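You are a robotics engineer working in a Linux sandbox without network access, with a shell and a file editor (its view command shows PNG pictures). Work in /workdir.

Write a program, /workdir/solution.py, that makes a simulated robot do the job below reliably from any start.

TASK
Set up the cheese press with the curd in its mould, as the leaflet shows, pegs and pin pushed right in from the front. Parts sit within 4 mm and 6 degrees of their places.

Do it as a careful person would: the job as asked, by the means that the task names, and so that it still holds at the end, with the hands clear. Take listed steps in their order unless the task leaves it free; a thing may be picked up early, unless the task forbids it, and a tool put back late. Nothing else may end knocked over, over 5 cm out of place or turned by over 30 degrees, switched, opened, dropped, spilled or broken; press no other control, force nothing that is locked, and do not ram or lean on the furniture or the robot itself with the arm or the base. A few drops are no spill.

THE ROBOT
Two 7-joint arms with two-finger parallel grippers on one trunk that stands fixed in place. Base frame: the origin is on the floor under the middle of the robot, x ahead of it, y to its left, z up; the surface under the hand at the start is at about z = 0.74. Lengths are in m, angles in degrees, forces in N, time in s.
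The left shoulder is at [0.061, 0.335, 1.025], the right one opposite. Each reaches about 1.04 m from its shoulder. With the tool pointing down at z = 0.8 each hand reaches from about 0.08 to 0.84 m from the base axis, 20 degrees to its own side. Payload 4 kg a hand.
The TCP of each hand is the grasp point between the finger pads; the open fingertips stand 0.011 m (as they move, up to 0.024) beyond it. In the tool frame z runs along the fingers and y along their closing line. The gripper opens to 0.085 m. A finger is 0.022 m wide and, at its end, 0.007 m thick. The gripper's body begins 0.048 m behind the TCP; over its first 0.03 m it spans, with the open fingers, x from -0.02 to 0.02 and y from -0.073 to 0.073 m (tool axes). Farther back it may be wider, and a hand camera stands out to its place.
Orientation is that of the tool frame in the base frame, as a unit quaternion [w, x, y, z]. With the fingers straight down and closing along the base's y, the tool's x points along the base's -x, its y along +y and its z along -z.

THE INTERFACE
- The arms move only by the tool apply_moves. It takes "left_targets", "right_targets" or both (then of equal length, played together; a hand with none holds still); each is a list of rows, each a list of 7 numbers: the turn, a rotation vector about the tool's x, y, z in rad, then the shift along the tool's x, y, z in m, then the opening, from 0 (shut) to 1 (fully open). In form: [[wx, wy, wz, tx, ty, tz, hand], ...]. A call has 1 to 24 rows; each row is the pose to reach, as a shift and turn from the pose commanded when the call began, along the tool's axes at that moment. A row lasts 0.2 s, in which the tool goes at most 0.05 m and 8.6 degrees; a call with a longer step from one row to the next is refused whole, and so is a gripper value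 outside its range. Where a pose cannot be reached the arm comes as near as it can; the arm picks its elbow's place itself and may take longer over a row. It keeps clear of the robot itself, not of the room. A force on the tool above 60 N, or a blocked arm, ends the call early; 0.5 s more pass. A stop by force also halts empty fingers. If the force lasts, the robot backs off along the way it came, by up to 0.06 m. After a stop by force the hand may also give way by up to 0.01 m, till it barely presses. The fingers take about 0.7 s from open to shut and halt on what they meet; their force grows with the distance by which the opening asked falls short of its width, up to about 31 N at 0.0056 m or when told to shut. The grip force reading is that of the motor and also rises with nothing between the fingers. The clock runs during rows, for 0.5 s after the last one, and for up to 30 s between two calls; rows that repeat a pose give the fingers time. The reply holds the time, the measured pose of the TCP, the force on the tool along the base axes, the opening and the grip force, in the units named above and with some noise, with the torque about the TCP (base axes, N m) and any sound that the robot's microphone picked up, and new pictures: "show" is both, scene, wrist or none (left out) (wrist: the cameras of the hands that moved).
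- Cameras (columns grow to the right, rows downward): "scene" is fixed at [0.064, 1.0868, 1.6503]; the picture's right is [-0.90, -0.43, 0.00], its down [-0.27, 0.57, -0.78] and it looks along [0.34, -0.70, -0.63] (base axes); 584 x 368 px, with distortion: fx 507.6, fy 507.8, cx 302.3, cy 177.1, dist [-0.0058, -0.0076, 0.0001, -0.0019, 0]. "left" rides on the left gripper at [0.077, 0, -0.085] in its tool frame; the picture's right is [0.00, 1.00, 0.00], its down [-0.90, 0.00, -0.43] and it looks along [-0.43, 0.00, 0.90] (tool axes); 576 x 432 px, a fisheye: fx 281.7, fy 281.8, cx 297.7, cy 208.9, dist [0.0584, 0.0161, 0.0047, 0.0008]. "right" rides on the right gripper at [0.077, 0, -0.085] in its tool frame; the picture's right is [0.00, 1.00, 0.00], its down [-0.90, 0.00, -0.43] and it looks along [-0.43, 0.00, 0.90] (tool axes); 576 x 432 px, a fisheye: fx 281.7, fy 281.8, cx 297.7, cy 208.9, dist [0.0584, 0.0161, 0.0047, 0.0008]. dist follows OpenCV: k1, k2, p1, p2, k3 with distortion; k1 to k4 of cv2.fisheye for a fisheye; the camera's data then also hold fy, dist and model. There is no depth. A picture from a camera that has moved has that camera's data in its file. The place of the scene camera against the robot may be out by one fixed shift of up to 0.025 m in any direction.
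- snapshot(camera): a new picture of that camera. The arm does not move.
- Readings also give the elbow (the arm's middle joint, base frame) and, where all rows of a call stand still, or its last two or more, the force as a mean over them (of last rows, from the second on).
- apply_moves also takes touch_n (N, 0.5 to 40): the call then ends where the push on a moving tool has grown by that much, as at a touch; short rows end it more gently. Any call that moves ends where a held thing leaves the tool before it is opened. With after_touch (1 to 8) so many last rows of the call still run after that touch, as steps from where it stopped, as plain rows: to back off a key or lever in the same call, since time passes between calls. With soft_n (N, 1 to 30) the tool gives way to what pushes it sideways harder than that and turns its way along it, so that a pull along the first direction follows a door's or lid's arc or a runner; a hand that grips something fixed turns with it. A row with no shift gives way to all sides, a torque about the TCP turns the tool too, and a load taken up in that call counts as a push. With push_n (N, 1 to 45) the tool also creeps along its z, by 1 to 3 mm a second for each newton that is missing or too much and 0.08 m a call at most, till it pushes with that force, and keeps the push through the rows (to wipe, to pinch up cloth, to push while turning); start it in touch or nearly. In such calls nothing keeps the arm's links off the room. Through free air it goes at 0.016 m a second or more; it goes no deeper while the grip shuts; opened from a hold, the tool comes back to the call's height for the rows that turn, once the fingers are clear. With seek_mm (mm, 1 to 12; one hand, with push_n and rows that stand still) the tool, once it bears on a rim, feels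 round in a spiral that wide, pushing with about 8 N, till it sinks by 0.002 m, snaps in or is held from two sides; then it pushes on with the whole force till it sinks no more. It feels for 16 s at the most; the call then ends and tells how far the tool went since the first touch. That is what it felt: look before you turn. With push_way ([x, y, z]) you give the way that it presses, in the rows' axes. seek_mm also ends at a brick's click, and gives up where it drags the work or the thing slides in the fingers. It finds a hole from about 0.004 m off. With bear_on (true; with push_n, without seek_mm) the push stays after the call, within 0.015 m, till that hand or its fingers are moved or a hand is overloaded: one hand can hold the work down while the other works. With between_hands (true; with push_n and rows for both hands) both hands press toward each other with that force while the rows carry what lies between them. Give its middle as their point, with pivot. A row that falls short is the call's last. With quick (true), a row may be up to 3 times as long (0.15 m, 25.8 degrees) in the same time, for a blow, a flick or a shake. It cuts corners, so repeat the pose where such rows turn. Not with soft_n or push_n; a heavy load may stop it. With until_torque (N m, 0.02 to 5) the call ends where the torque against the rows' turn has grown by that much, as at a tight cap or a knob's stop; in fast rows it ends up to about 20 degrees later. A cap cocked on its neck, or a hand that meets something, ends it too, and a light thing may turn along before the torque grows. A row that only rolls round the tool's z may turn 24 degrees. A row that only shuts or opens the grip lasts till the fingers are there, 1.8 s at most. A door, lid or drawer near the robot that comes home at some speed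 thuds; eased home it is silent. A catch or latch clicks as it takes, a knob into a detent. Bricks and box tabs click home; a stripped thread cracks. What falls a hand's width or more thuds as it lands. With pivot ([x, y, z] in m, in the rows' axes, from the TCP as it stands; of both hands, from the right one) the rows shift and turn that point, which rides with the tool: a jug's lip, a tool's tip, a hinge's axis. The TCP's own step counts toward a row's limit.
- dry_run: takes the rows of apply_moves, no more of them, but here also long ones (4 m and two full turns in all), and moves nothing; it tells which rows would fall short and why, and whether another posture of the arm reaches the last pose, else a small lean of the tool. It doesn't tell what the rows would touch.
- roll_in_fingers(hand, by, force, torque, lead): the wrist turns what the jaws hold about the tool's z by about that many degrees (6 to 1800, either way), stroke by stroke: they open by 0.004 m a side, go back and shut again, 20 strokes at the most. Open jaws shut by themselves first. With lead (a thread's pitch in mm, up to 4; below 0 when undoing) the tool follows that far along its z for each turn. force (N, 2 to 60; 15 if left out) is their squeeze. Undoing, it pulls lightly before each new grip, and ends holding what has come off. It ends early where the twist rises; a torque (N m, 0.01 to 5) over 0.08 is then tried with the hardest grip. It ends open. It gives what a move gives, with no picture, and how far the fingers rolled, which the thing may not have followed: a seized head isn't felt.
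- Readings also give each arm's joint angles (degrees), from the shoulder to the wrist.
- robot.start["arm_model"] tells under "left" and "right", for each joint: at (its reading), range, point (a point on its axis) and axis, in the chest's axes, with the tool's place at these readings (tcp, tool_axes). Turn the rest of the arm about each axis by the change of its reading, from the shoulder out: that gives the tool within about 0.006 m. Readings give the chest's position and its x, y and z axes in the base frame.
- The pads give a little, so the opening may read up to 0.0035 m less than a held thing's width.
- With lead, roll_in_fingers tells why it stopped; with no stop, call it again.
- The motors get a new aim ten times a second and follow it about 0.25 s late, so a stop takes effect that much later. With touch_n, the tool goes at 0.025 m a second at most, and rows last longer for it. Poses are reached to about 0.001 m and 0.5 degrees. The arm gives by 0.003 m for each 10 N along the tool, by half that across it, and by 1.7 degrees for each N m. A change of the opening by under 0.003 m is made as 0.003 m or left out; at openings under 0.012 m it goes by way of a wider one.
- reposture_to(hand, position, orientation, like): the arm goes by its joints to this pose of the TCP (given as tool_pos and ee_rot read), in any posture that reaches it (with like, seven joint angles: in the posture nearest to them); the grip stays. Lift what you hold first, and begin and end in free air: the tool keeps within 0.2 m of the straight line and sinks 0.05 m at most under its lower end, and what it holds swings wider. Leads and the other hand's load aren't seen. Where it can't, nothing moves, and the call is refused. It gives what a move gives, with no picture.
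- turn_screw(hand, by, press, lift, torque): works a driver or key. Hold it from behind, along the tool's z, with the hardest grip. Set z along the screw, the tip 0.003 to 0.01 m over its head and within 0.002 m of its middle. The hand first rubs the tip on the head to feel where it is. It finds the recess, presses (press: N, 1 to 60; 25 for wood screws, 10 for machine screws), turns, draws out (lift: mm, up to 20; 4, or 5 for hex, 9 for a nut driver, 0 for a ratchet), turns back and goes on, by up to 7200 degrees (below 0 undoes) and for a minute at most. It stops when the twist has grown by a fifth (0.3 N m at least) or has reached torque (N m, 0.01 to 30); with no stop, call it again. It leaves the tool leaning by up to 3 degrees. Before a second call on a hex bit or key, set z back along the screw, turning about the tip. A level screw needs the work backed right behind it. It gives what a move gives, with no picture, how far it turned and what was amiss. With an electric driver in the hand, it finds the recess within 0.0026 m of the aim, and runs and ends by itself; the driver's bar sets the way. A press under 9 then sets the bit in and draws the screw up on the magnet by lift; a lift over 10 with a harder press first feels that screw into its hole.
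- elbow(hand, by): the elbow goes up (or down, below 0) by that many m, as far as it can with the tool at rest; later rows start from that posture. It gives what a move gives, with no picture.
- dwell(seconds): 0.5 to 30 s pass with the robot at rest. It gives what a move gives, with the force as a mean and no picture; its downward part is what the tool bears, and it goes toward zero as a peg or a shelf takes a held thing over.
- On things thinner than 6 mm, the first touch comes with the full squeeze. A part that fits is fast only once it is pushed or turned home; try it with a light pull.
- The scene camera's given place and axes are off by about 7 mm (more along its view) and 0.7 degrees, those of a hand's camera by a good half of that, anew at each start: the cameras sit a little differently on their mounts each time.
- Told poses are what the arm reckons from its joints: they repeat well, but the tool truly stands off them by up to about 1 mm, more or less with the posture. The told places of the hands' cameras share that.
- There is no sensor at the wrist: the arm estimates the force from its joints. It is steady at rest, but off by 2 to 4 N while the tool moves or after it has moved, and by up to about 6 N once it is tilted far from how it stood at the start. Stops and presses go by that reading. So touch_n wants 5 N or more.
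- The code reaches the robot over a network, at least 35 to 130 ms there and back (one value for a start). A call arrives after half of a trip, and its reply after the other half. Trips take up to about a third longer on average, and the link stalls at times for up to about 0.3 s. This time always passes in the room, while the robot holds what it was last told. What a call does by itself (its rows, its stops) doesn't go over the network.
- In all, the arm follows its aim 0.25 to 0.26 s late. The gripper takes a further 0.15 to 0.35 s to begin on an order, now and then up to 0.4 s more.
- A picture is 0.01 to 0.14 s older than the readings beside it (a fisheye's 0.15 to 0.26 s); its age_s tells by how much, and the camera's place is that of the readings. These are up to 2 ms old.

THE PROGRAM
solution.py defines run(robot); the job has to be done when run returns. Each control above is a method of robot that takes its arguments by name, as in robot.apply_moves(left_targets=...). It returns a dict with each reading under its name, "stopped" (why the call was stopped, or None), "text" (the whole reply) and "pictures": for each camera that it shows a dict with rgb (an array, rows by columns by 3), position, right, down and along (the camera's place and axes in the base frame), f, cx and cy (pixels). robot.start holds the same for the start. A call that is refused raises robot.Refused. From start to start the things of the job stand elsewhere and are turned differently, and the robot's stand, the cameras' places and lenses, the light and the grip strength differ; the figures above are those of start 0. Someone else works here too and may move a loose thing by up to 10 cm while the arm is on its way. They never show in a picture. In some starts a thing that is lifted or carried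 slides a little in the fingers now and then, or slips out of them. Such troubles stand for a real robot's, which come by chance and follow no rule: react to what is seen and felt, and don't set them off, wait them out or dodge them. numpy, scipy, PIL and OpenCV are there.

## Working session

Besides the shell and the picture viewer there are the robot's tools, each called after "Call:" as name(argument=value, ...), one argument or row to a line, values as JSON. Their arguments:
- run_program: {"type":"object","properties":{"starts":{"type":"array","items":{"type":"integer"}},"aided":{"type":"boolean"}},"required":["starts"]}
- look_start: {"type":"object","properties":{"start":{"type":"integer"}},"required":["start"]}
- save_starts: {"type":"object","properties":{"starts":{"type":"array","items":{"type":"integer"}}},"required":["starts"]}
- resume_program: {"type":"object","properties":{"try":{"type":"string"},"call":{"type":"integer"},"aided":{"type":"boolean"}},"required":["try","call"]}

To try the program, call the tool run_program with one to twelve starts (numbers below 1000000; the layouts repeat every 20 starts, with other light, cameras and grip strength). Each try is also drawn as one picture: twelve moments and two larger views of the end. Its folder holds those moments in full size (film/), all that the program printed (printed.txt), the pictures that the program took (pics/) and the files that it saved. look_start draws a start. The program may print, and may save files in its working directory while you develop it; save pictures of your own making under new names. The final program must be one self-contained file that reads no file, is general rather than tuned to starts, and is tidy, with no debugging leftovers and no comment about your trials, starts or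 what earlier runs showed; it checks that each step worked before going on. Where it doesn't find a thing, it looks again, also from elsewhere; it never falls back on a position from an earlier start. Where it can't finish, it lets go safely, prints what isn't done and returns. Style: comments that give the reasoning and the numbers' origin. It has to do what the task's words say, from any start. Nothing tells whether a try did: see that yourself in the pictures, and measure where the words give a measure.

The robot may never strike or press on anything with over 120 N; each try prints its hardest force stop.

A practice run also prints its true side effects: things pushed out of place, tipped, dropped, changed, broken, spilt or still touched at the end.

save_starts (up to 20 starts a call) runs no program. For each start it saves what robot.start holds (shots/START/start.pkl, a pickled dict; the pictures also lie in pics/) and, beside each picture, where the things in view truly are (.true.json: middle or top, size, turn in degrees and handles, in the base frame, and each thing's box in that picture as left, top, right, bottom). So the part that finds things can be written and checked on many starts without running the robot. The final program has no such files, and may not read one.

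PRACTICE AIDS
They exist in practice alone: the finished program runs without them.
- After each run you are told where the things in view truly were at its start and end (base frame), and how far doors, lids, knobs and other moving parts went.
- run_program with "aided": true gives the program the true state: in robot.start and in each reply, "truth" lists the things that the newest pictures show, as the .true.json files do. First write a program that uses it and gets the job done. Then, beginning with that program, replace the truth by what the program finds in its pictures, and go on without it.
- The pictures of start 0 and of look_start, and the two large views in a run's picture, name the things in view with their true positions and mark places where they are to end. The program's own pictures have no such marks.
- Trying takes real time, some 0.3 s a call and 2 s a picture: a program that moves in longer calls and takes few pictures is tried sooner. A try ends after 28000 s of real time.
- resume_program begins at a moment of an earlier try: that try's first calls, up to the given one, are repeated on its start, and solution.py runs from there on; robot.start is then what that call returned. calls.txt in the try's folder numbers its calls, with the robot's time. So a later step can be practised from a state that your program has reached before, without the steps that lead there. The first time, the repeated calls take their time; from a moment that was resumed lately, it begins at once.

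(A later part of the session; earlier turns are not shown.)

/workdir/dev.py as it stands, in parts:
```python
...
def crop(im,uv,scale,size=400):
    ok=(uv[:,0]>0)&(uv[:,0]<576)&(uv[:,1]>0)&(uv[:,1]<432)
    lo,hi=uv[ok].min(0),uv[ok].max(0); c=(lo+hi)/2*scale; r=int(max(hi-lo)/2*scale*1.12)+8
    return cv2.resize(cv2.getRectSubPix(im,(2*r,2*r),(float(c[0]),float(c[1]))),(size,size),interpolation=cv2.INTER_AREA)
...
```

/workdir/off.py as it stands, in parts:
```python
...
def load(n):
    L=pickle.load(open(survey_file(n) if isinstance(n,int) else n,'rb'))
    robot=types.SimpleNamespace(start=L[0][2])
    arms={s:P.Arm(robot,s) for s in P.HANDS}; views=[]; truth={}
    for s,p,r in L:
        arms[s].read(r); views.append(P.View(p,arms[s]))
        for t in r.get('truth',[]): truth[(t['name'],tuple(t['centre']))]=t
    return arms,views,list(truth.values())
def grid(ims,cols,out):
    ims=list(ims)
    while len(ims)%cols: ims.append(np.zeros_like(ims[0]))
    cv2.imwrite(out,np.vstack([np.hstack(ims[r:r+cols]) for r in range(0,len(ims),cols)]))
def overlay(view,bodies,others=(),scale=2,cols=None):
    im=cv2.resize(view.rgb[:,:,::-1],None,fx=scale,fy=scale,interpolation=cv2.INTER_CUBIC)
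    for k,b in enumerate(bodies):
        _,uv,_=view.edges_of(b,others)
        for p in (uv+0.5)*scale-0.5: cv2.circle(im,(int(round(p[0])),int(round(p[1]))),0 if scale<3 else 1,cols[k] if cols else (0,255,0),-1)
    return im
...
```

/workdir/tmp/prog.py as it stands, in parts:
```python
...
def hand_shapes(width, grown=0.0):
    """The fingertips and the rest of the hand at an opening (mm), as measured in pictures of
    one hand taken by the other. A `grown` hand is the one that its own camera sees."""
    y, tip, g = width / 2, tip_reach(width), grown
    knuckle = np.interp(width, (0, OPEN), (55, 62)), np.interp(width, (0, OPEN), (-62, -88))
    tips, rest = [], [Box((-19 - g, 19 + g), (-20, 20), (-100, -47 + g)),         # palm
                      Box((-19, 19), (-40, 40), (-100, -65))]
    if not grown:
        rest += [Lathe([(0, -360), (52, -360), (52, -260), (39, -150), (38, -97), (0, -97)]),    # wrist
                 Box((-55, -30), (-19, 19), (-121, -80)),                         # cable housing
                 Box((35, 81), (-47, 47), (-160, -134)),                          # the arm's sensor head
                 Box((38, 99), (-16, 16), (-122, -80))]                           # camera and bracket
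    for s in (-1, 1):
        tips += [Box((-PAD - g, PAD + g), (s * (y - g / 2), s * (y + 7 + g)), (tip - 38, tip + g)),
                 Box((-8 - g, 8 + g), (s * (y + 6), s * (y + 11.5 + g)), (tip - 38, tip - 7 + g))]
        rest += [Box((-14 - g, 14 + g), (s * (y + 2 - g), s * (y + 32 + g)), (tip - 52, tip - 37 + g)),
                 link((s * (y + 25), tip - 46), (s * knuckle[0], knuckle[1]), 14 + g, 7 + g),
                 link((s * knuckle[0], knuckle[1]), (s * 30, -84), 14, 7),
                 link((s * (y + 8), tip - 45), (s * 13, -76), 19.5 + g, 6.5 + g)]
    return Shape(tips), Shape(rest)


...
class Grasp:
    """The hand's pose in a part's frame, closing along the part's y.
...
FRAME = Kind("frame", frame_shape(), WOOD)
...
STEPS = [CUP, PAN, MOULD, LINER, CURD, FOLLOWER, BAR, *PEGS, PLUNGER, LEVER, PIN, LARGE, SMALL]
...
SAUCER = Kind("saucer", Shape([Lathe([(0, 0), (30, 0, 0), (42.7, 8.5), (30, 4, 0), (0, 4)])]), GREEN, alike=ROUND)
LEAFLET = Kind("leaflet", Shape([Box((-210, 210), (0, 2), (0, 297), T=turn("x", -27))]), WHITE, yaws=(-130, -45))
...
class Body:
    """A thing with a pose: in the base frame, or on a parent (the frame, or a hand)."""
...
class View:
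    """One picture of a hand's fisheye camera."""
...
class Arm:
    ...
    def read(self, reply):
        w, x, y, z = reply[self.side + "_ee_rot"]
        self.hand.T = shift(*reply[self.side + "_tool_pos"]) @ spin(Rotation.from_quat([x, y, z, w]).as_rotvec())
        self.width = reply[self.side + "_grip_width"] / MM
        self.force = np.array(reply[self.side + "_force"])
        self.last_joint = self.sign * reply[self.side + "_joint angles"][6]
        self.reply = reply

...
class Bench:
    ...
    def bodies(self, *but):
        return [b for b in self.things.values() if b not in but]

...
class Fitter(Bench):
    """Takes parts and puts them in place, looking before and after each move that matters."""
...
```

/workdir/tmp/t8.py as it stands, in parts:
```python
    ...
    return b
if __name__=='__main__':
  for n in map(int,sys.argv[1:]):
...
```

```bash
cd /workdir && cat > lg.py <<'EOF'
"""python3 lg.py RUN [idx ...] [-s scale] [-b] : list looks or draw overlays (after state; -b before) to tmp/a.png"""
from off import *
from prog import *
ALL={k.name:k for k in [FRAME,SAUCER,LEAFLET]+STEPS}
def folder(r): return sorted(glob.glob(f'/workdir/runs/{r}*'))[0] if not str(r).startswith('/') else r
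def load_log(r):
    D=pickle.load(open(folder(r)+'/log.pkl','rb'))
    for p in list(D['start']['pictures'].values())+[e['pic'] for e in D['log']]: p['rgb']=cv2.imdecode(p['rgb'],1)
    return D
def restore(f,s):
    f.things={ALL[n]:Body(ALL[n].shape,T.copy(),None,ALL[n]) for n,(T,p) in s['things'].items()}
    hands={a.side:a.hand for a in f.arms}
    for n,(T,p) in s['things'].items(): f.things[ALL[n]].parent=hands.get(p) or (f.things[ALL[p]] if p else None)
    for a in f.arms:
        d=s['arms'][a.side]; a.mount.T,a.hand.T,a.aim,a.opening,a.width=d['mount'],d['hand'],d['aim'],d['opening'],d['width']
        a.held=d['held'] and f.things[ALL[d['held']]]
        if d['grasp']: a.grasp=Grasp.__new__(Grasp); a.grasp.__dict__.update(d['grasp'])
def fitter(D): return Fitter(types.SimpleNamespace(start=D['start']))
def view_of(f,e):
    a=f.arms[e['side']=='right']; keep=a.hand.T,a.width; a.read(e['reply']); v=View(e['pic'],a); a.hand.T,a.width=keep; return v
def at_look(D,i,when='before'):
    f=fitter(D); e=D['log'][i]; restore(f,e[when]); return f,f.arms[e['side']=='right'],view_of(f,e)
if __name__=='__main__':
    args=sys.argv[1:]; scale=1; when='after'; crop=None; raw=False
    if '-s' in args: k=args.index('-s'); scale=float(args[k+1]); del args[k:k+2]
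    if '-c' in args: k=args.index('-c'); crop=list(map(int,args[k+1].split(','))); del args[k:k+2]
    if '-b' in args: args.remove('-b'); when='before'
    if '-r' in args: args.remove('-r'); raw=True
    D=load_log(args[0])
    if len(args)==1:
        last=None
        for i,e in enumerate(D['log']):
            if e['step']!=last: print(f"\n{e['step']}:",end=' '); last=e['step']
            print(f"{i}{e['side'][0]}@{e['call']}:{e['who'].split('<')[0]}",end=' ')
        print()
    else:
        ims=[]
        for i in map(int,args[1:]):
            f,a,v=at_look(D,i,when); bs=f.bodies()
            im=overlay(v,[] if raw else bs,bs,scale,[(0,0,255) if b is a.held else (0,255,0) for b in bs])
            if crop: im=im[int(crop[1]*scale):int(crop[3]*scale),int(crop[0]*scale):int(crop[2]*scale)].copy()
            cv2.putText(im,f"{i} {D['log'][i]['who'].split('<')[0]}",(4,14),0,0.5,(255,255,0),1); ims.append(im)
        grid(ims,max(1,min(len(ims),int(1800/ims[0].shape[1]))),'/workdir/tmp/a.png')
EOF
cat runs/011_start0/trace.txt | cut -c1-220 | sed -n 20,90p; python3 lg.py 011; python3 lg.py 011 11 13 14 18 19 21 22 -s 1
```

```text
31 t=74 l _afollow<travel<park<take 17 [ 210.3 -178.8  -39.4]  pos [ 360.1  520.4 1120.1] F [-0.7, 1.7, 0.2] w 85.2 g 0.0  
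32 t=75 r _afollow<set_fingers<take<fit_part 2 [0. 0. 0.]  pos [ 359.8 -519.7 1120.1] F [-0.4, -0.9, -3.5] w 68.4 g 0.0  
34 t=81 r _afollow<travel<take<fit_part 22 [ -35.8 -718.8  285.3]  pos [324.6 199.2 837.8] F [0.4, -0.4, -1.6] w 68.4 g 0.1  
35 t=83 r _afollow<travel<take<fit_part 3 [ -1.8 -35.9  14.3]  pos [322.8 235.2 822.9] F [-0.2, -1.0, -3.5] w 68.4 g 0.1  
36 t=84 r _afollow<look<_look<look 3 [0. 0. 0.] {'show': 'wrist'} pos [322.8 235.2 822.9] F [-0.2, -1.0, -3.4] w 68.4 g 0.0  
37 t=85 r _afollow<move<take<fit_part 1 [-0.1 -0.   2.4]  pos [322.6 235.8 820.1] F [-0.1, -1.0, -2.6] w 68.4 g 0.1  
38 t=88 r _afollow<move<take<fit_part 12 [ 0.  0. 45.] {'touch_n': 7.0} pos [322.2 235.4 774.9] F [-0.2, -0.2, -1.9] w 67.9 g 0.0  
39 t=89 r _afollow<look<_look<look 3 [0. 0. 0.] {'show': 'wrist'} pos [322.5 235.8 775.3] F [-0.2, -0.2, -2.0] w 68.4 g 0.2  
40 t=90 r _afollow<move<take<fit_part 1 [ 0.3  0.6 -0.2]  pos [322.7 234.9 775.2] F [0.2, -0.1, -2.3] w 68.4 g 0.0  
41 t=92 r _afollow<set_fingers<grip<take 2 [0. 0. 0.]  pos [322.7 234.9 775.5] F [0.4, 0.1, -2.2] w 50.9 g 30.0  
42 t=93 r _afollow<look<_look<look 3 [0. 0. 0.] {'show': 'wrist'} pos [322.7 234.9 775.5] F [0.3, 0.0, -2.3] w 50.9 g 30.4  
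43 t=95 r _afollow<move<take<fit_part 6 [ -0.1   0.  -45. ]  pos [322.5 234.7 820.8] F [-0.3, 1.4, -2.0] w 50.9 g 29.7  
44 t=96 r _afollow<look<_look<look 3 [0. 0. 0.] {'show': 'wrist'} pos [322.5 234.7 820.5] F [-0.4, 1.4, -1.7] w 50.9 g 29.9  
46 t=100 r _afollow<travel<bring<fit_part 17 [ 92.3 162.3  12. ]  pos [414.5  73.  808. ] F [1.3, 0.5, -2.4] w 50.9 g 30.3  
47 t=101 r _afollow<look<_look<look 3 [0. 0. 0.] {'show': 'wrist'} pos [414.3  73.  808.2] F [1.4, 0.3, -2.6] w 50.9 g 30.4  
48 t=102 r _afollow<move<line_up<bring 1 [-0.2  0.6  0. ]  pos [414.5  71.8 808. ] F [1.3, -0.3, -2.7] w 50.9 g 30.1  
49 t=105 r _afollow<move<insert<fit_part 8 [-0.1 -0.  15.5] {'touch_n': 7.0} pos [415.2  71.8 795.4] F [-0.3, 0.1, -0.9] w 50.9 g 30.2 stopped in row 8 (right hand): the force on the tool changed by as much as was asked;
50 t=106 r _afollow<look<_look<look 3 [0. 0. 0.] {'show': 'wrist'} pos [415.2  71.8 795.4] F [-0.2, -0.1, -1.0] w 50.9 g 30.1  
51 t=107 r _afollow<set_fingers<let_go<fit_part 2 [0. 0. 0.]  pos [415.1  71.8 795.4] F [-0.2, 0.0, -1.1] w 60.5 g 0.0  
52 t=108 r _afollow<move<let_go<fit_part 2 [  0.  -0. -14.]  pos [414.6  71.8 809.4] F [-0.5, -0.2, -2.1] w 60.5 g 0.0  
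53 t=109 r _afollow<look<_look<look 3 [0. 0. 0.] {'show': 'wrist'} pos [414.6  71.8 809.3] F [-0.5, -0.1, -1.9] w 60.5 g 0.0  
55 t=115 r _afollow<travel<park<take 22 [ -58.1  511.2 -311.7]  pos [ 363.8 -442.3 1119.8] F [-0.7, 2.0, -3.6] w 60.5 g 0.0  
56 t=116 r _afollow<travel<park<take 4 [-7.5 78.9 -0. ]  pos [ 355.9 -520.  1119.1] F [0.6, 0.2, -0.8] w 60.5 g 0.0  
57 t=118 l _afollow<set_fingers<take<fit_part 2 [0. 0. 0.]  pos [ 360.3  520.1 1120. ] F [-0.3, 2.7, 0.6] w 19.2 g 0.1  
59 t=122 l _afollow<travel<take<fit_part 16 [ 51.  136.6 306.3]  pos [410.4 383.5 813.8] F [0.2, 2.3, 0.0] w 19.2 g 0.0  
60 t=123 l _afollow<look<_look<look 3 [0. 0. 0.] {'show': 'wrist'} pos [410.6 383.5 814. ] F [0.2, 2.2, 0.0] w 19.2 g 0.1  
61 t=124 l _afollow<move<take<fit_part 1 [-0.4 -1.   0.1]  pos [411.4 383.9 812.7] F [-0.2, 2.5, -0.2] w 19.2 g 0.1  
62 t=127 l _afollow<move<take<fit_part 12 [ 0.  0. 45.] {'touch_n': 7.0} pos [412.1 384.2 768.5] F [-1.1, 2.8, 0.4] w 19.2 g 0.0  
63 t=128 l _afollow<look<_look<look 3 [0. 0. 0.] {'show': 'wrist'} pos [412.  384.1 768.5] F [-1.2, 2.7, 0.5] w 19.2 g 0.1  
64 t=129 l _afollow<move<take<fit_part 1 [ 0.2  0.3 -0.6]  pos [411.5 384.  769.5] F [-0.4, 2.5, 0.9] w 19.2 g 0.1  
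65 t=130 l _afollow<set_fingers<grip<take 2 [0. 0. 0.]  pos [411.5 384.1 768.7] F [-0.3, 2.0, 0.3] w 2.9 g 25.9  
66 t=132 l _afollow<look<_look<look 3 [0. 0. 0.] {'show': 'wrist'} pos [411.5 384.1 768.7] F [-0.2, 1.9, 0.2] w 2.9 g 26.4  
67 t=133 l _afollow<move<take<fit_part 6 [ -0.3  -0.1 -45. ]  pos [411.  383.9 814.7] F [0.3, 2.8, -1.0] w 2.9 g 26.2  
68 t=135 l _afollow<look<_look<look 3 [0. 0. 0.] {'show': 'wrist'} pos [410.9 384.  814.2] F [0.4, 2.8, -1.1] w 2.9 g 25.9  
70 t=140 l _afollow<travel<bring<fit_part 22 [ 315.5 -125.  -231.4]  pos [ 553.2   75.3 1044.4] F [-0.4, 2.7, -1.2] w 2.9 g 26.8  
71 t=142 l _afollow<travel<bring<fit_part 8 [  1.7  -0.5 210. ]  pos [554.2  74.8 834.7] F [-1.2, 1.9, -1.3] w 2.9 g 26.6  
72 t=143 l _afollow<look<_look<look 3 [0. 0. 0.] {'show': 'wrist'} pos [554.1  75.  835.2] F [-1.1, 2.0, -1.5] w 2.9 g 26.5  
73 t=144 l _afollow<move<line_up<bring 1 [-0.7  1.3  0. ]  pos [552.5  76.4 835. ] F [-1.5, 1.4, -1.8] w 2.9 g 26.6  
74 t=145 l _afollow<look<_look<look 3 [0. 0. 0.] {'show': 'wrist'} pos [552.6  76.4 835.1] F [-1.4, 1.3, -1.7] w 2.9 g 26.6  
75 t=146 l _afollow<move<line_up<bring 1 [0.5 0.  0.2]  pos [552.6  76.4 835. ] F [-1.5, 1.3, -1.8] w 2.9 g 26.5  
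76 t=148 l _afollow<move<insert<fit_part 8 [ 0.2 -0.  14.5] {'touch_n': 7.0} pos [552.8  75.5 822.5] F [-1.1, 2.8, 4.5] w 3.1 g 26.2  
77 t=150 l _afollow<look<_look<look 3 [0. 0. 0.] {'show': 'wrist'} pos [552.8  75.5 822.5] F [-1.1, 2.7, 4.3] w 3.1 g 26.5  
78 t=152 l _afollow<set_fingers<let_go<fit_part 2 [0. 0. 0.]  pos [552.9  75.6 822.8] F [-1.3, 2.2, 0.3] w 12.0 g 0.0  
79 t=153 l _afollow<move<let_go<fit_part 2 [ -0.1   0.1 -13. ]  pos [552.4  75.3 833.3] F [-0.5, 2.8, -2.2] w 12.0 g 0.1  
80 t=154 l _afollow<look<_look<look 3 [0. 0. 0.] {'show': 'wrist'} pos [552.5  75.4 833.1] F [-0.5, 2.8, -2.2] w 12.0 g 0.1  
81 t=156 l _afollow<set_fingers<take<fit_part 2 [0. 0. 0.]  pos [552.5  75.4 833.1] F [-0.5, 2.8, -2.2] w 85.2 g 0.1  
83 t=161 l _afollow<travel<take<fit_part 22 [-412.9  -78.6  -27.2]  pos [618.6 490.1 867.9] F [-0.6, 2.0, 0.6] w 85.2 g 0.3  
84 t=162 l _afollow<travel<take<fit_part 1 [ 0.   0.  36.8]  pos [618.5 490.  830.5] F [-1.5, 2.1, 0.3] w 85.2 g 0.1  
85 t=164 l _afollow<look<_look<look 3 [0. 0. 0.] {'show': 'wrist'} pos [618.5 490.  830.6] F [-1.4, 2.1, 0.5] w 85.2 g 0.0  

survey: 0r@6:look_round 1r@9:look_round 2r@12:look_round 3r@15:look_round 4l@20:look_round 5l@23:look_round 6l@26:look_round 7l@29:look_round 
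whey cup: 8r@36:take 9r@39:take 10r@42:take 11r@44:take 12r@47:line_up 13r@50:insert 14r@53:let_go 
drip pan: 15l@60:take 16l@63:take 17l@66:take 18l@68:take 19l@72:line_up 20l@74:line_up 21l@77:insert 22l@80:let_go 
mould: 23l@85:take 
```

```bash
cd /workdir && python3 lg.py 011 8 9 12 14 16 18 20 22 23 -s 1
```

```text
(no output)
```

View /workdir/tmp/a.png

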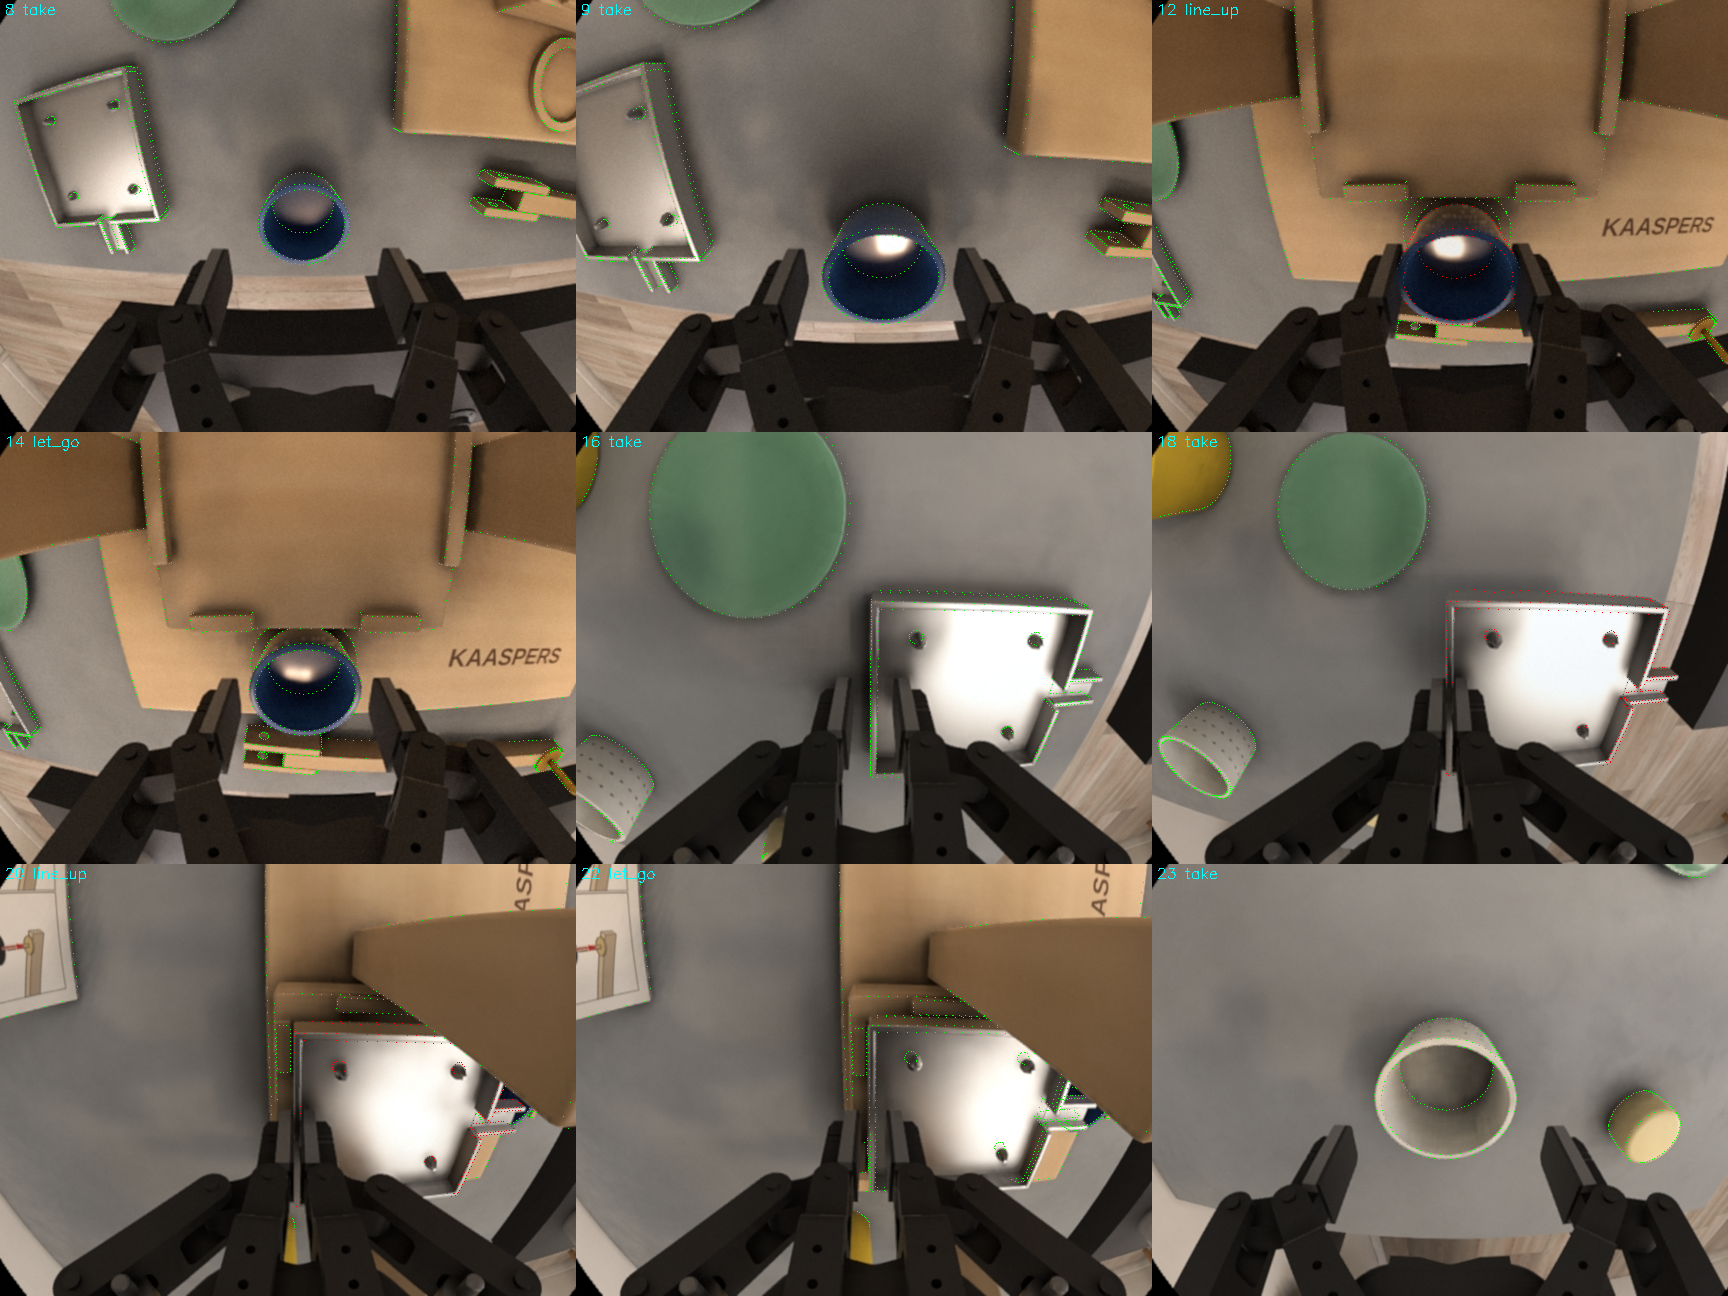

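```bash
cd /workdir && python3 lg.py 011 17 20 21 22 -s 2.6 -c 240,100,576,380; ls runs/011_start0 runs/011_start0/film
```

```text
runs/011_start0:
calls.txt
film
film.png
log.pkl
pics
printed.txt
solution.py
trace.txt

runs/011_start0/film:
00_0s.png
01_11s.png
02_22s.png
03_37s.png
04_49s.png
05_70s.png
06_88s.png
07_100s.png
08_115s.png
09_129s.png
10_148s.png
11_164s.png
```

View /workdir/tmp/a.png

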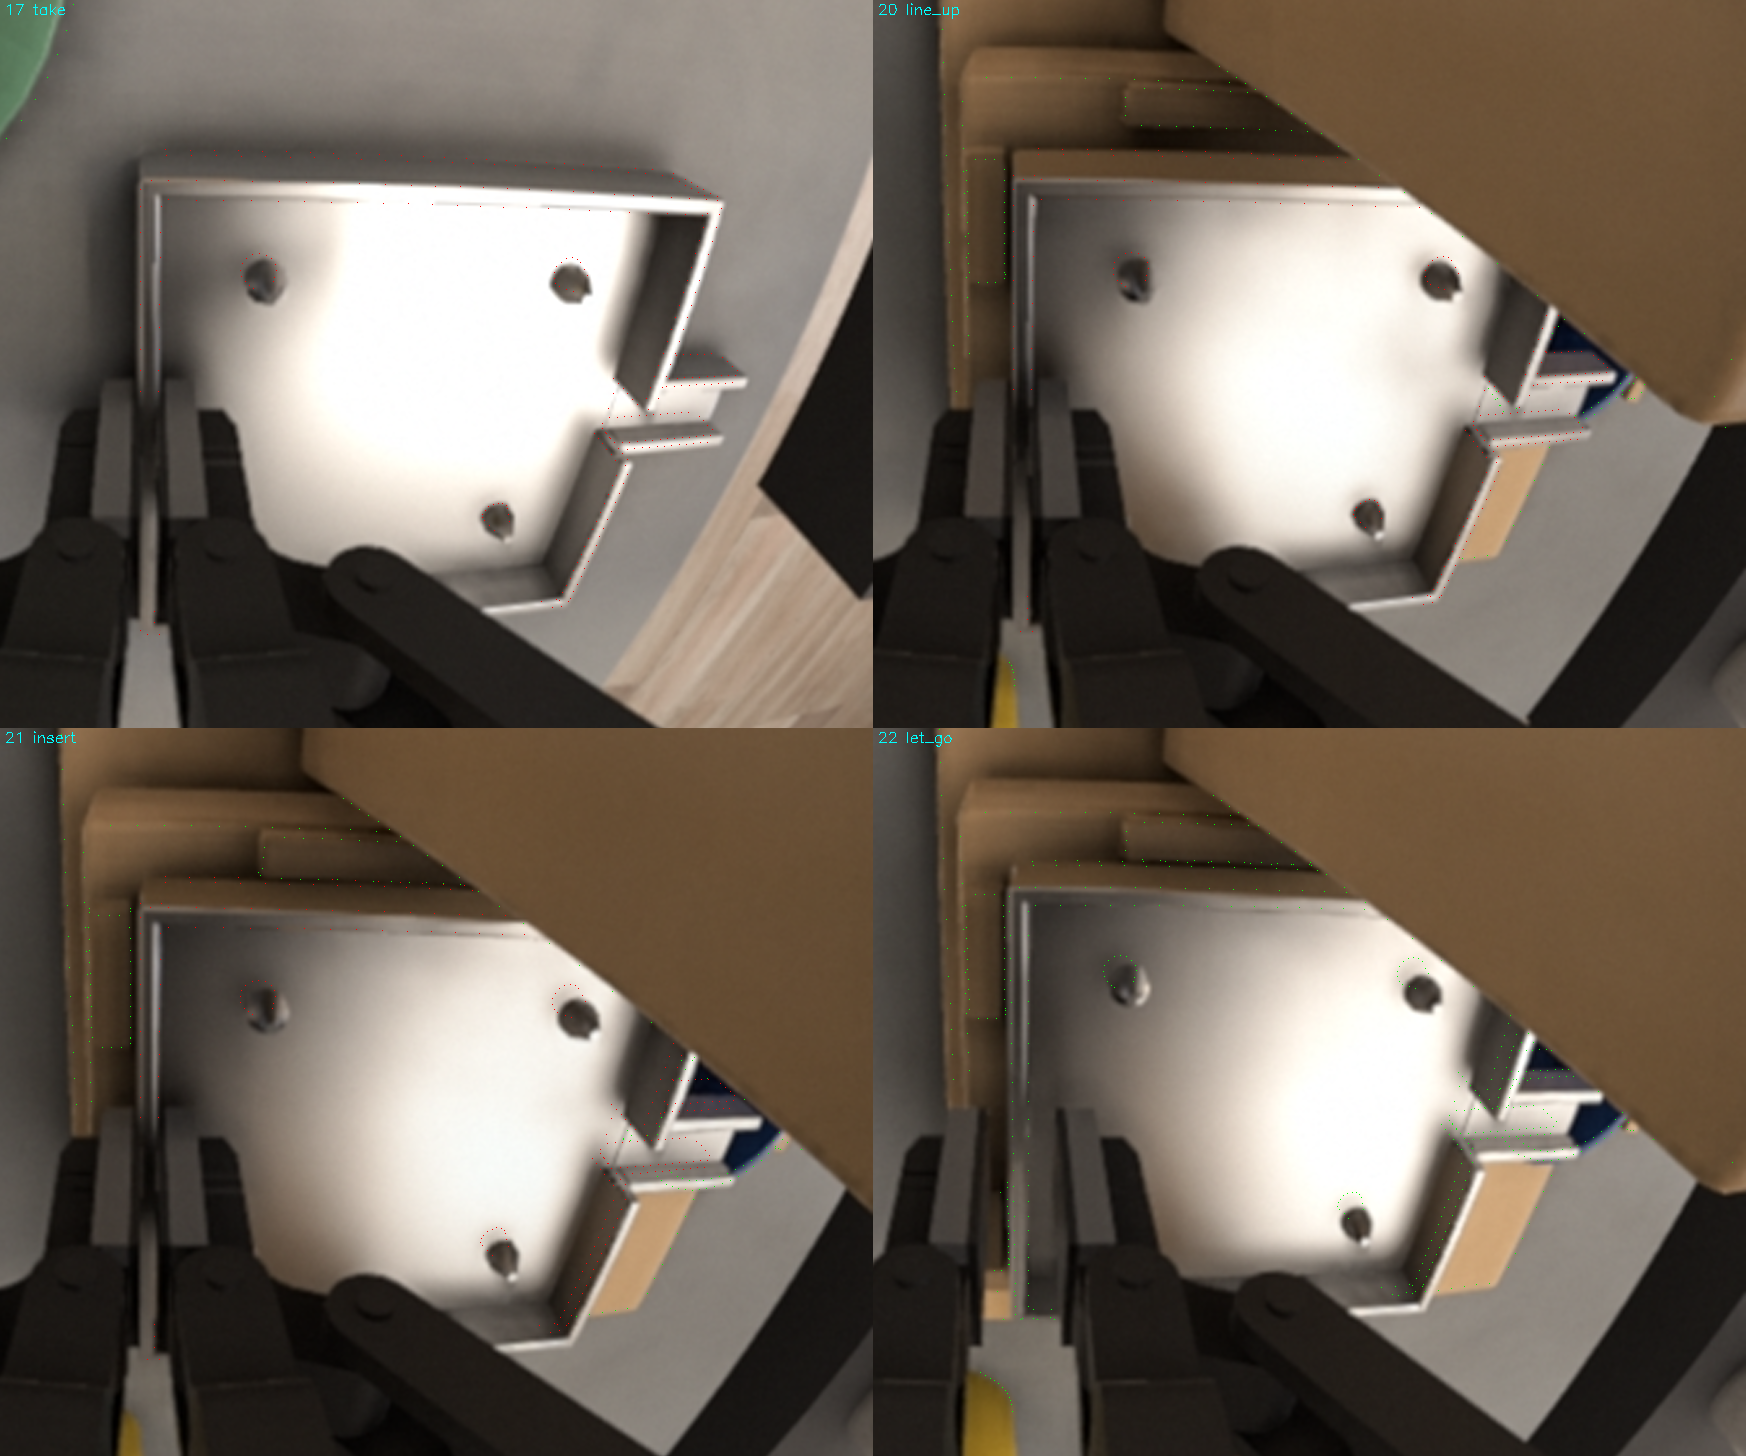

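View /workdir/runs/011_start0/film.png

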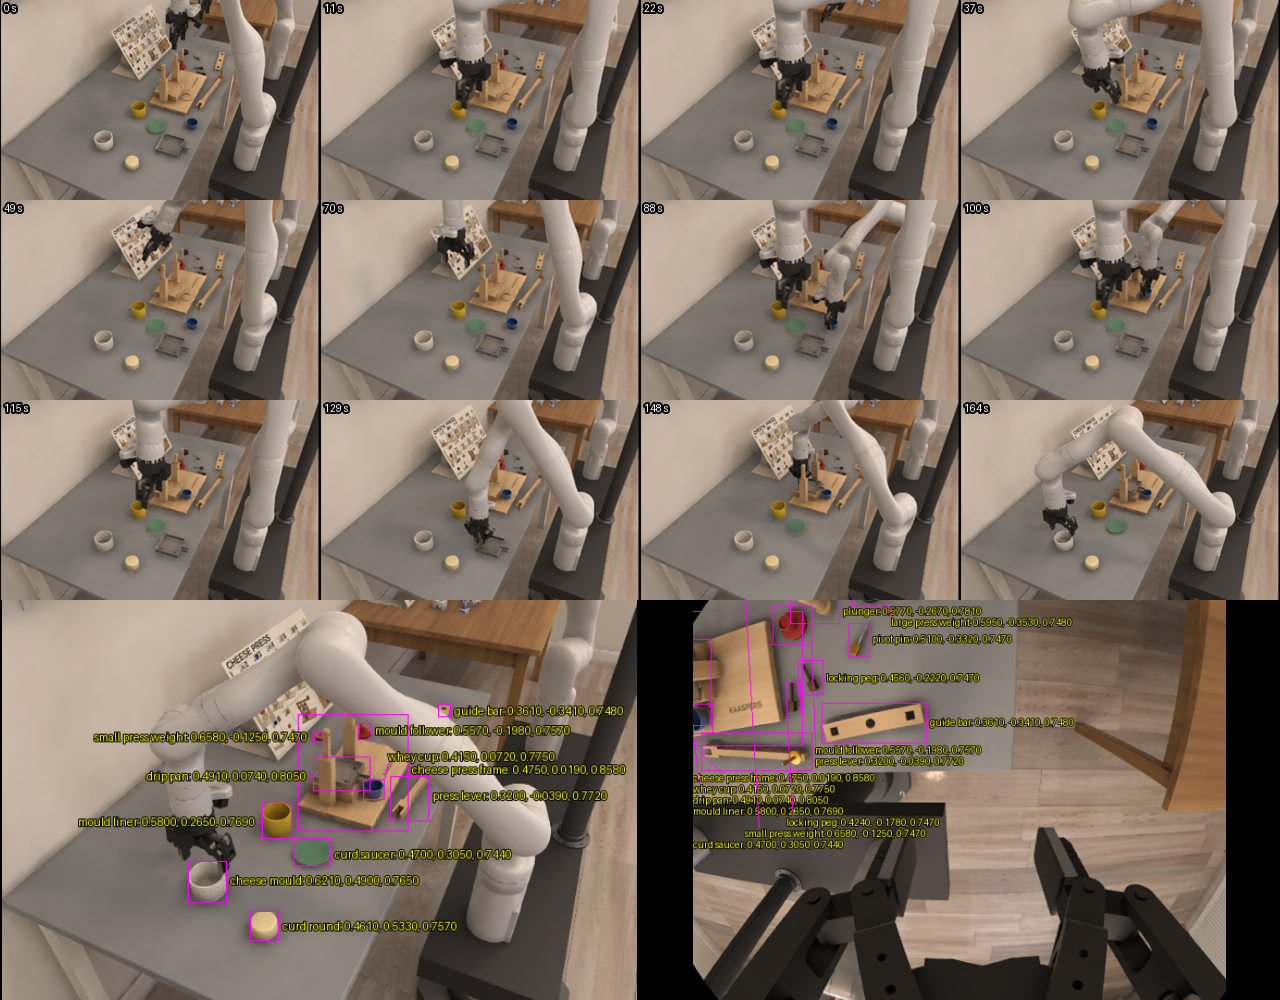

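```bash
cd /workdir && python3 - <<'EOF'
from lg import *
D=load_log('011'); ims=[]
for i in (12,20):
    f,a,v=at_look(D,i,'after'); bs=f.bodies()
    im=overlay(v,[f.things[FRAME]],bs,3); ims.append((np.clip(im/255.,0,1)**0.7*255).astype(np.uint8)[:900])
grid(ims,1,'tmp/a.png')
EOF
```

```text
(no output)
```

View /workdir/tmp/a.png

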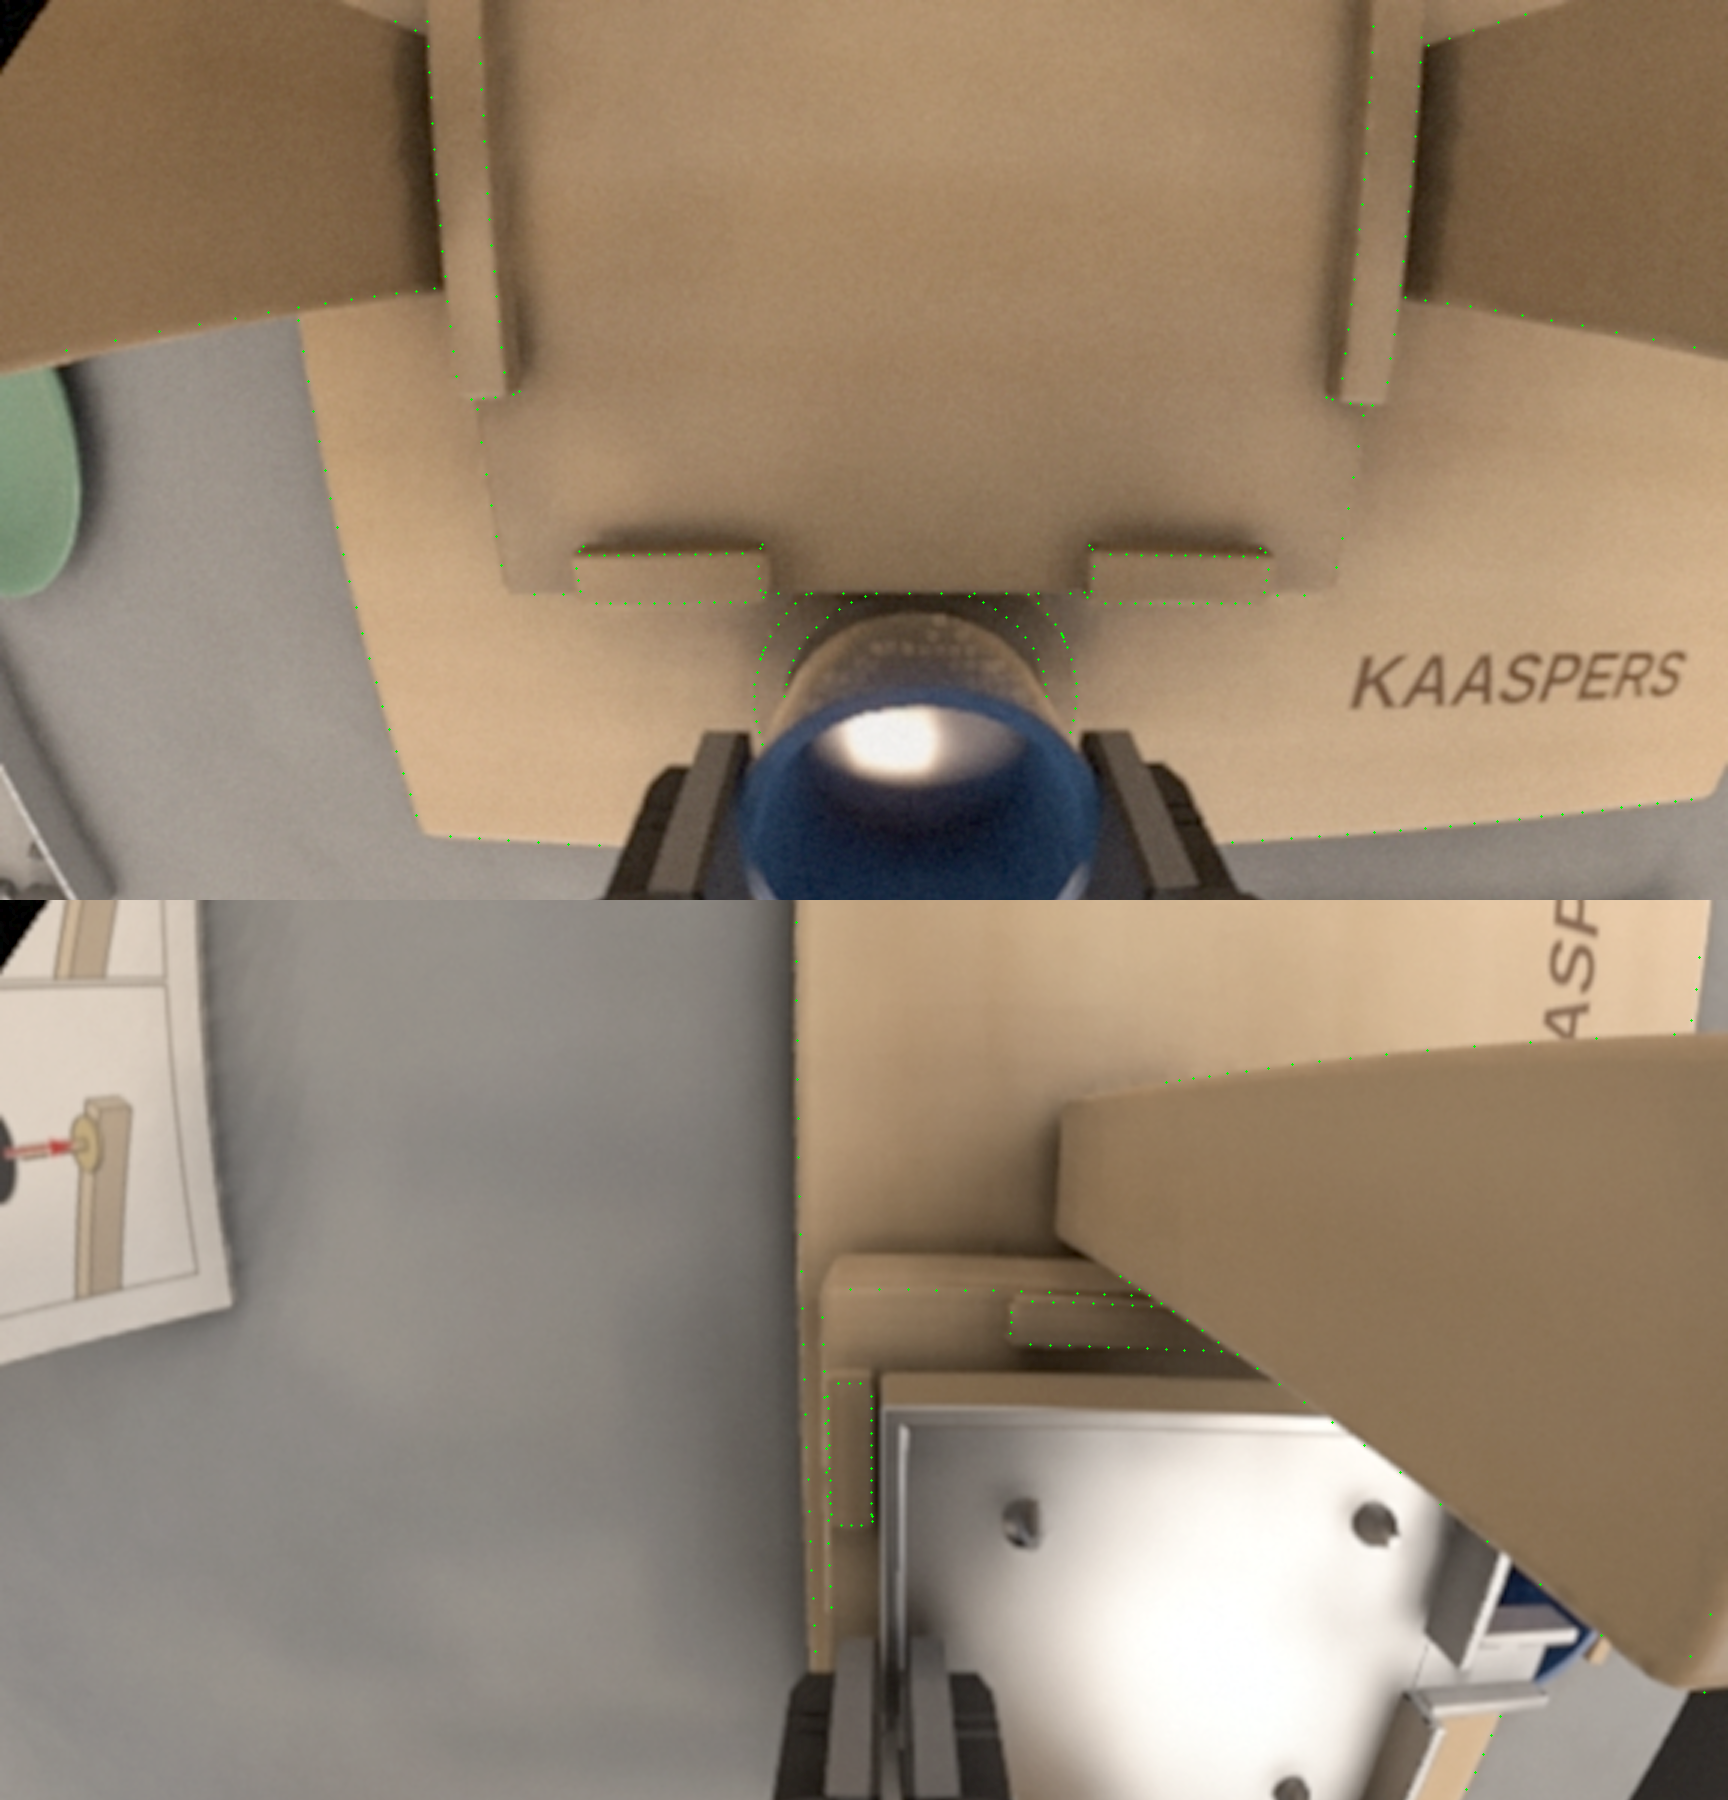

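```bash
cd /workdir && python3 - <<'EOF'
import json
T=json.load(open('shots/0/pics/'+sorted(f for f in __import__('os').listdir('shots/0/pics') if 'scene.true' in f)[0]))
T=T if isinstance(T,list) else T.get('things',T)
for t in T: print({k:v for k,v in t.items() if k not in('box','centre','yaw')})
EOF
cat runs/011_start0/calls.txt | sed -n '1,8p;28,36p' | cut -c1-150; ls runs; cat fit6.py | head -70
```

```text
{'name': 'cheese press frame', 'size': [0.33, 0.195, 0.236], 'tilt': 0, 'foot_top_z': [0.74, 0.976]}
{'name': 'whey cup', 'size': [0.052, 0.052, 0.031], 'tilt': 0, 'foot_top_z': [0.74, 0.771]}
{'name': 'drip pan', 'size': [0.098, 0.127, 0.016], 'tilt': 0, 'foot_top_z': [0.74, 0.756]}
{'name': 'cheese mould', 'size': [0.076, 0.076, 0.05], 'tilt': 0, 'foot_top_z': [0.74, 0.79]}
{'name': 'mould liner', 'size': [0.068, 0.068, 0.058], 'tilt': 0, 'foot_top_z': [0.74, 0.798]}
{'name': 'curd round', 'size': [0.054, 0.054, 0.034], 'tilt': 0, 'foot_top_z': [0.74, 0.774]}
{'name': 'mould follower', 'size': [0.056, 0.056, 0.034], 'tilt': 0, 'foot_top_z': [0.74, 0.774]}
{'name': 'guide bar', 'size': [0.194, 0.034, 0.016], 'tilt': 0, 'foot_top_z': [0.74, 0.756]}
{'name': 'locking peg', 'size': [0.014, 0.014, 0.056], 'tilt': 90, 'foot_top_z': [0.74, 0.754]}
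{'name': 'locking peg', 'size': [0.014, 0.014, 0.056], 'tilt': 90, 'foot_top_z': [0.74, 0.754]}
{'name': 'plunger', 'size': [0.03, 0.03, 0.082], 'tilt': 180, 'foot_top_z': [0.74, 0.822]}
{'name': 'press lever', 'size': [0.305, 0.03, 0.064], 'tilt': 0, 'foot_top_z': [0.74, 0.804]}
{'name': 'pivot pin', 'size': [0.014, 0.014, 0.059], 'tilt': 90, 'foot_top_z': [0.74, 0.754]}
{'name': 'large press weight', 'size': [0.048, 0.048, 0.016], 'tilt': 0, 'foot_top_z': [0.74, 0.756]}
{'name': 'small press weight', 'size': [0.034, 0.034, 0.014], 'tilt': 0, 'foot_top_z': [0.74, 0.754]}
{'name': 'curd saucer', 'size': [0.086, 0.086, 0.009], 'tilt': 0, 'foot_top_z': [0.74, 0.749]}
1 0.1 s dry_run
2 5.1 s apply_moves
3 7.1 s apply_moves
4 7.2 s dry_run
5 10.7 s apply_moves
6 11.9 s apply_moves
7 12.0 s dry_run
8 15.0 s apply_moves
28 53.3 s apply_moves
29 54.5 s apply_moves
30 69.6 s dry_run
31 73.6 s apply_moves
32 75.0 s apply_moves
33 75.1 s dry_run
34 80.8 s apply_moves
35 82.7 s apply_moves
36 83.9 s apply_moves
002_start1
003_start8
004_start1
005_start1
006_start0
007_start0
008_start0
008_start13
008_start18
009_start1
009_start13
009_start2
009_start3
009_start4
009_start5
009_start6
009_start7
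009_start8
010_start10
010_start11
010_start12
010_start14
010_start15
010_start16
010_start17
010_start19
010_start9
011_start0
from dev import *
from fit1 import frame
src=open('fit2.py').read()
exec("def pot"+src.split("def pot")[1].split("go(pot")[0]); exec("def follower"+src.split("def follower")[1].split("# right camera")[0])
S5=pickle.load(open('runs/005_start1/shots.pkl','rb')); S7=pickle.load(open('runs/007_start0/shots.pkl','rb'))
def fingers(): return Shape([Box((-10.9,10.9),(s*42.57,s*49.15),(-26.3,10.9)) for s in(-1,1)])
def pin_mount(S,idx,h,mounts,sig):
    v=V({**S[idx[0]],'rgb':np.median([S[i]['rgb'] for i in idx],axis=0).astype(np.uint8)},h)
    _,D,_=shape_fit(fingers,{},[],[v],[0],np.eye(4),sig,mounts,held=True,reaches=(6,5,4,3,3,2,2,2),verbose=False)
    print(h,'finger offset',np.round(twist(D)*1000,2)); mounts[h]=inv(D)@mounts[h]
def go(make,prm,idx,T0,sig,fixed=()):
    print(make.__name__,end=' ')
    q,T,sl=shape_fit(make,prm,[],views,idx,T0,sig,mounts,False,3e-4,(10,8,6,5),verbose=False)
    q,T,sl=shape_fit(make,prm,[k for k in prm if k not in fixed],views,idx,T,sig,mounts,False,3e-4,(4,4,3,3,2,2,2))
def at(n,dy=0): return shift(*tr[n]['centre'][:2],0.74)@turn('z',tr[n]['yaw']+dy)
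rs=[3e-3,3e-3,0,0,0,0]; rs2=[3e-3,3e-3,0,0,0,0.03]
p,T5,mounts,_=pickle.load(open('tmp/frame2.pkl','rb'))
views=[V(q,'left' if i<27 else 'right') for i,q in enumerate(S5)]; tr={}
for t in pickle.load(open('runs/005_start1/truth.pkl','rb')): tr.setdefault(t['name'],t)
pin_mount(S5,list(range(27)),'left',mounts,[3e-3]*3+[0]*3); pin_mount(S5,list(range(27,47)),'right',mounts,[3e-3]*3+[0]*3)
go(frame,p,list(range(16)),T5,rs2)
go(pot,dict(rb=30.3,rt=34,ri=31,h=58,rf=29,zf=3),[0,1,2,3,16],at('mould liner'),rs,['h'])
go(pot,dict(rb=35,rt=38,ri=35,h=50,rf=32,zf=4),[2,5,9,13,19,20],at('cheese mould'),rs,['h'])
go(pot,dict(rb=22,rt=26,ri=23,h=31,rf=20,zf=3),[21,22,23,24],shift(0.599,0.234,0.74),rs,['h'])
def curd(rb,r,rt,h,h1,h0): return Shape([Lathe([(0,0),(rb,0,0),(r,h0),(r,h1,0),(rt,h),(0,h)])])
go(curd,dict(rb=24,r=26.5,rt=25,h=33,h1=29,h0=2),[2,4,14,25,26],at('curd round'),rs,[])
go(pan,dict(a=49,h=16,t=3,f=3,sl=29,sw=9,sh=9,st=2,su=29.5,sr=3,sz=9),[17,18],at('drip pan')@shift(0,0.0145,0),rs2,['h'])
go(bar,dict(l=96,w=17,h=16,du=75,su=8,sv=8,r=9),[29,30,31],at('guide bar'),rs2,['h'])
go(peg,dict(hl=20,hw=7,r=3,sl=36,tl=3,rt=1.),[31,32,29],at('locking peg',90)@shift(-0.008,0,0),rs2)
go(peg,dict(hl=20,hw=7,r=2.5,sl=39,tl=3,rt=1.),[41,42,33,34],at('pivot pin',90)@shift(-0.0095,0,0),rs2)
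go(weight,dict(r=17,h=14,ri=4),[45,46,28],at('small press weight'),rs,[])
go(weight,dict(r=24,h=16,ri=4),[43,44,42],at('large press weight'),rs,[])
go(follower,dict(r=28,h1=6,rb=13,ri=11,h=34,zf=24),[27,28,32,45],at('mould follower'),rs)
go(lever,dict(x0=15,x1=292,w=7.5,h=19,f0=-13,f1=42,fw=13.5,fh=19,rp=3.5,xs=275,rd=15,zd=23,rsp=3,zt=64,hz=10),[39,40],shift(0.3429,-0.0961,0.74)@turn('z',-90.5),rs2,['zt','xs','rd','zd','rsp','x1'])
views=[V(q,q['hand']) for q in S7]; T7,mounts=pickle.load(open('tmp/cal7.pkl','rb')); tr={}
for t in pickle.load(open('runs/007_start0/truth.pkl','rb')): tr.setdefault(t['name'],t)
pin_mount(S7,list(range(7)),'left',mounts,[3e-3]*3+[0]*3); pin_mount(S7,list(range(7,23)),'right',mounts,[3e-3]*3+[0]*3)
go(frame,p,list(range(14)),T7,rs2)
go(bar,dict(l=96,w=17,h=16,du=75,su=8,sv=8,r=9),[15,16],at('guide bar'),rs2,['h'])
go(lever,dict(x0=15,x1=292,w=7.5,h=19,f0=-13,f1=41.4,fw=13.5,fh=19,rp=3.5,xs=273,rd=15,zd=22.7,rsp=3,zt=63,hz=10),[20,23,0,1,2,7,8,17,26],at('press lever')@shift(-0.1395,0,0),rs2,['f0','rp','hz'])
```

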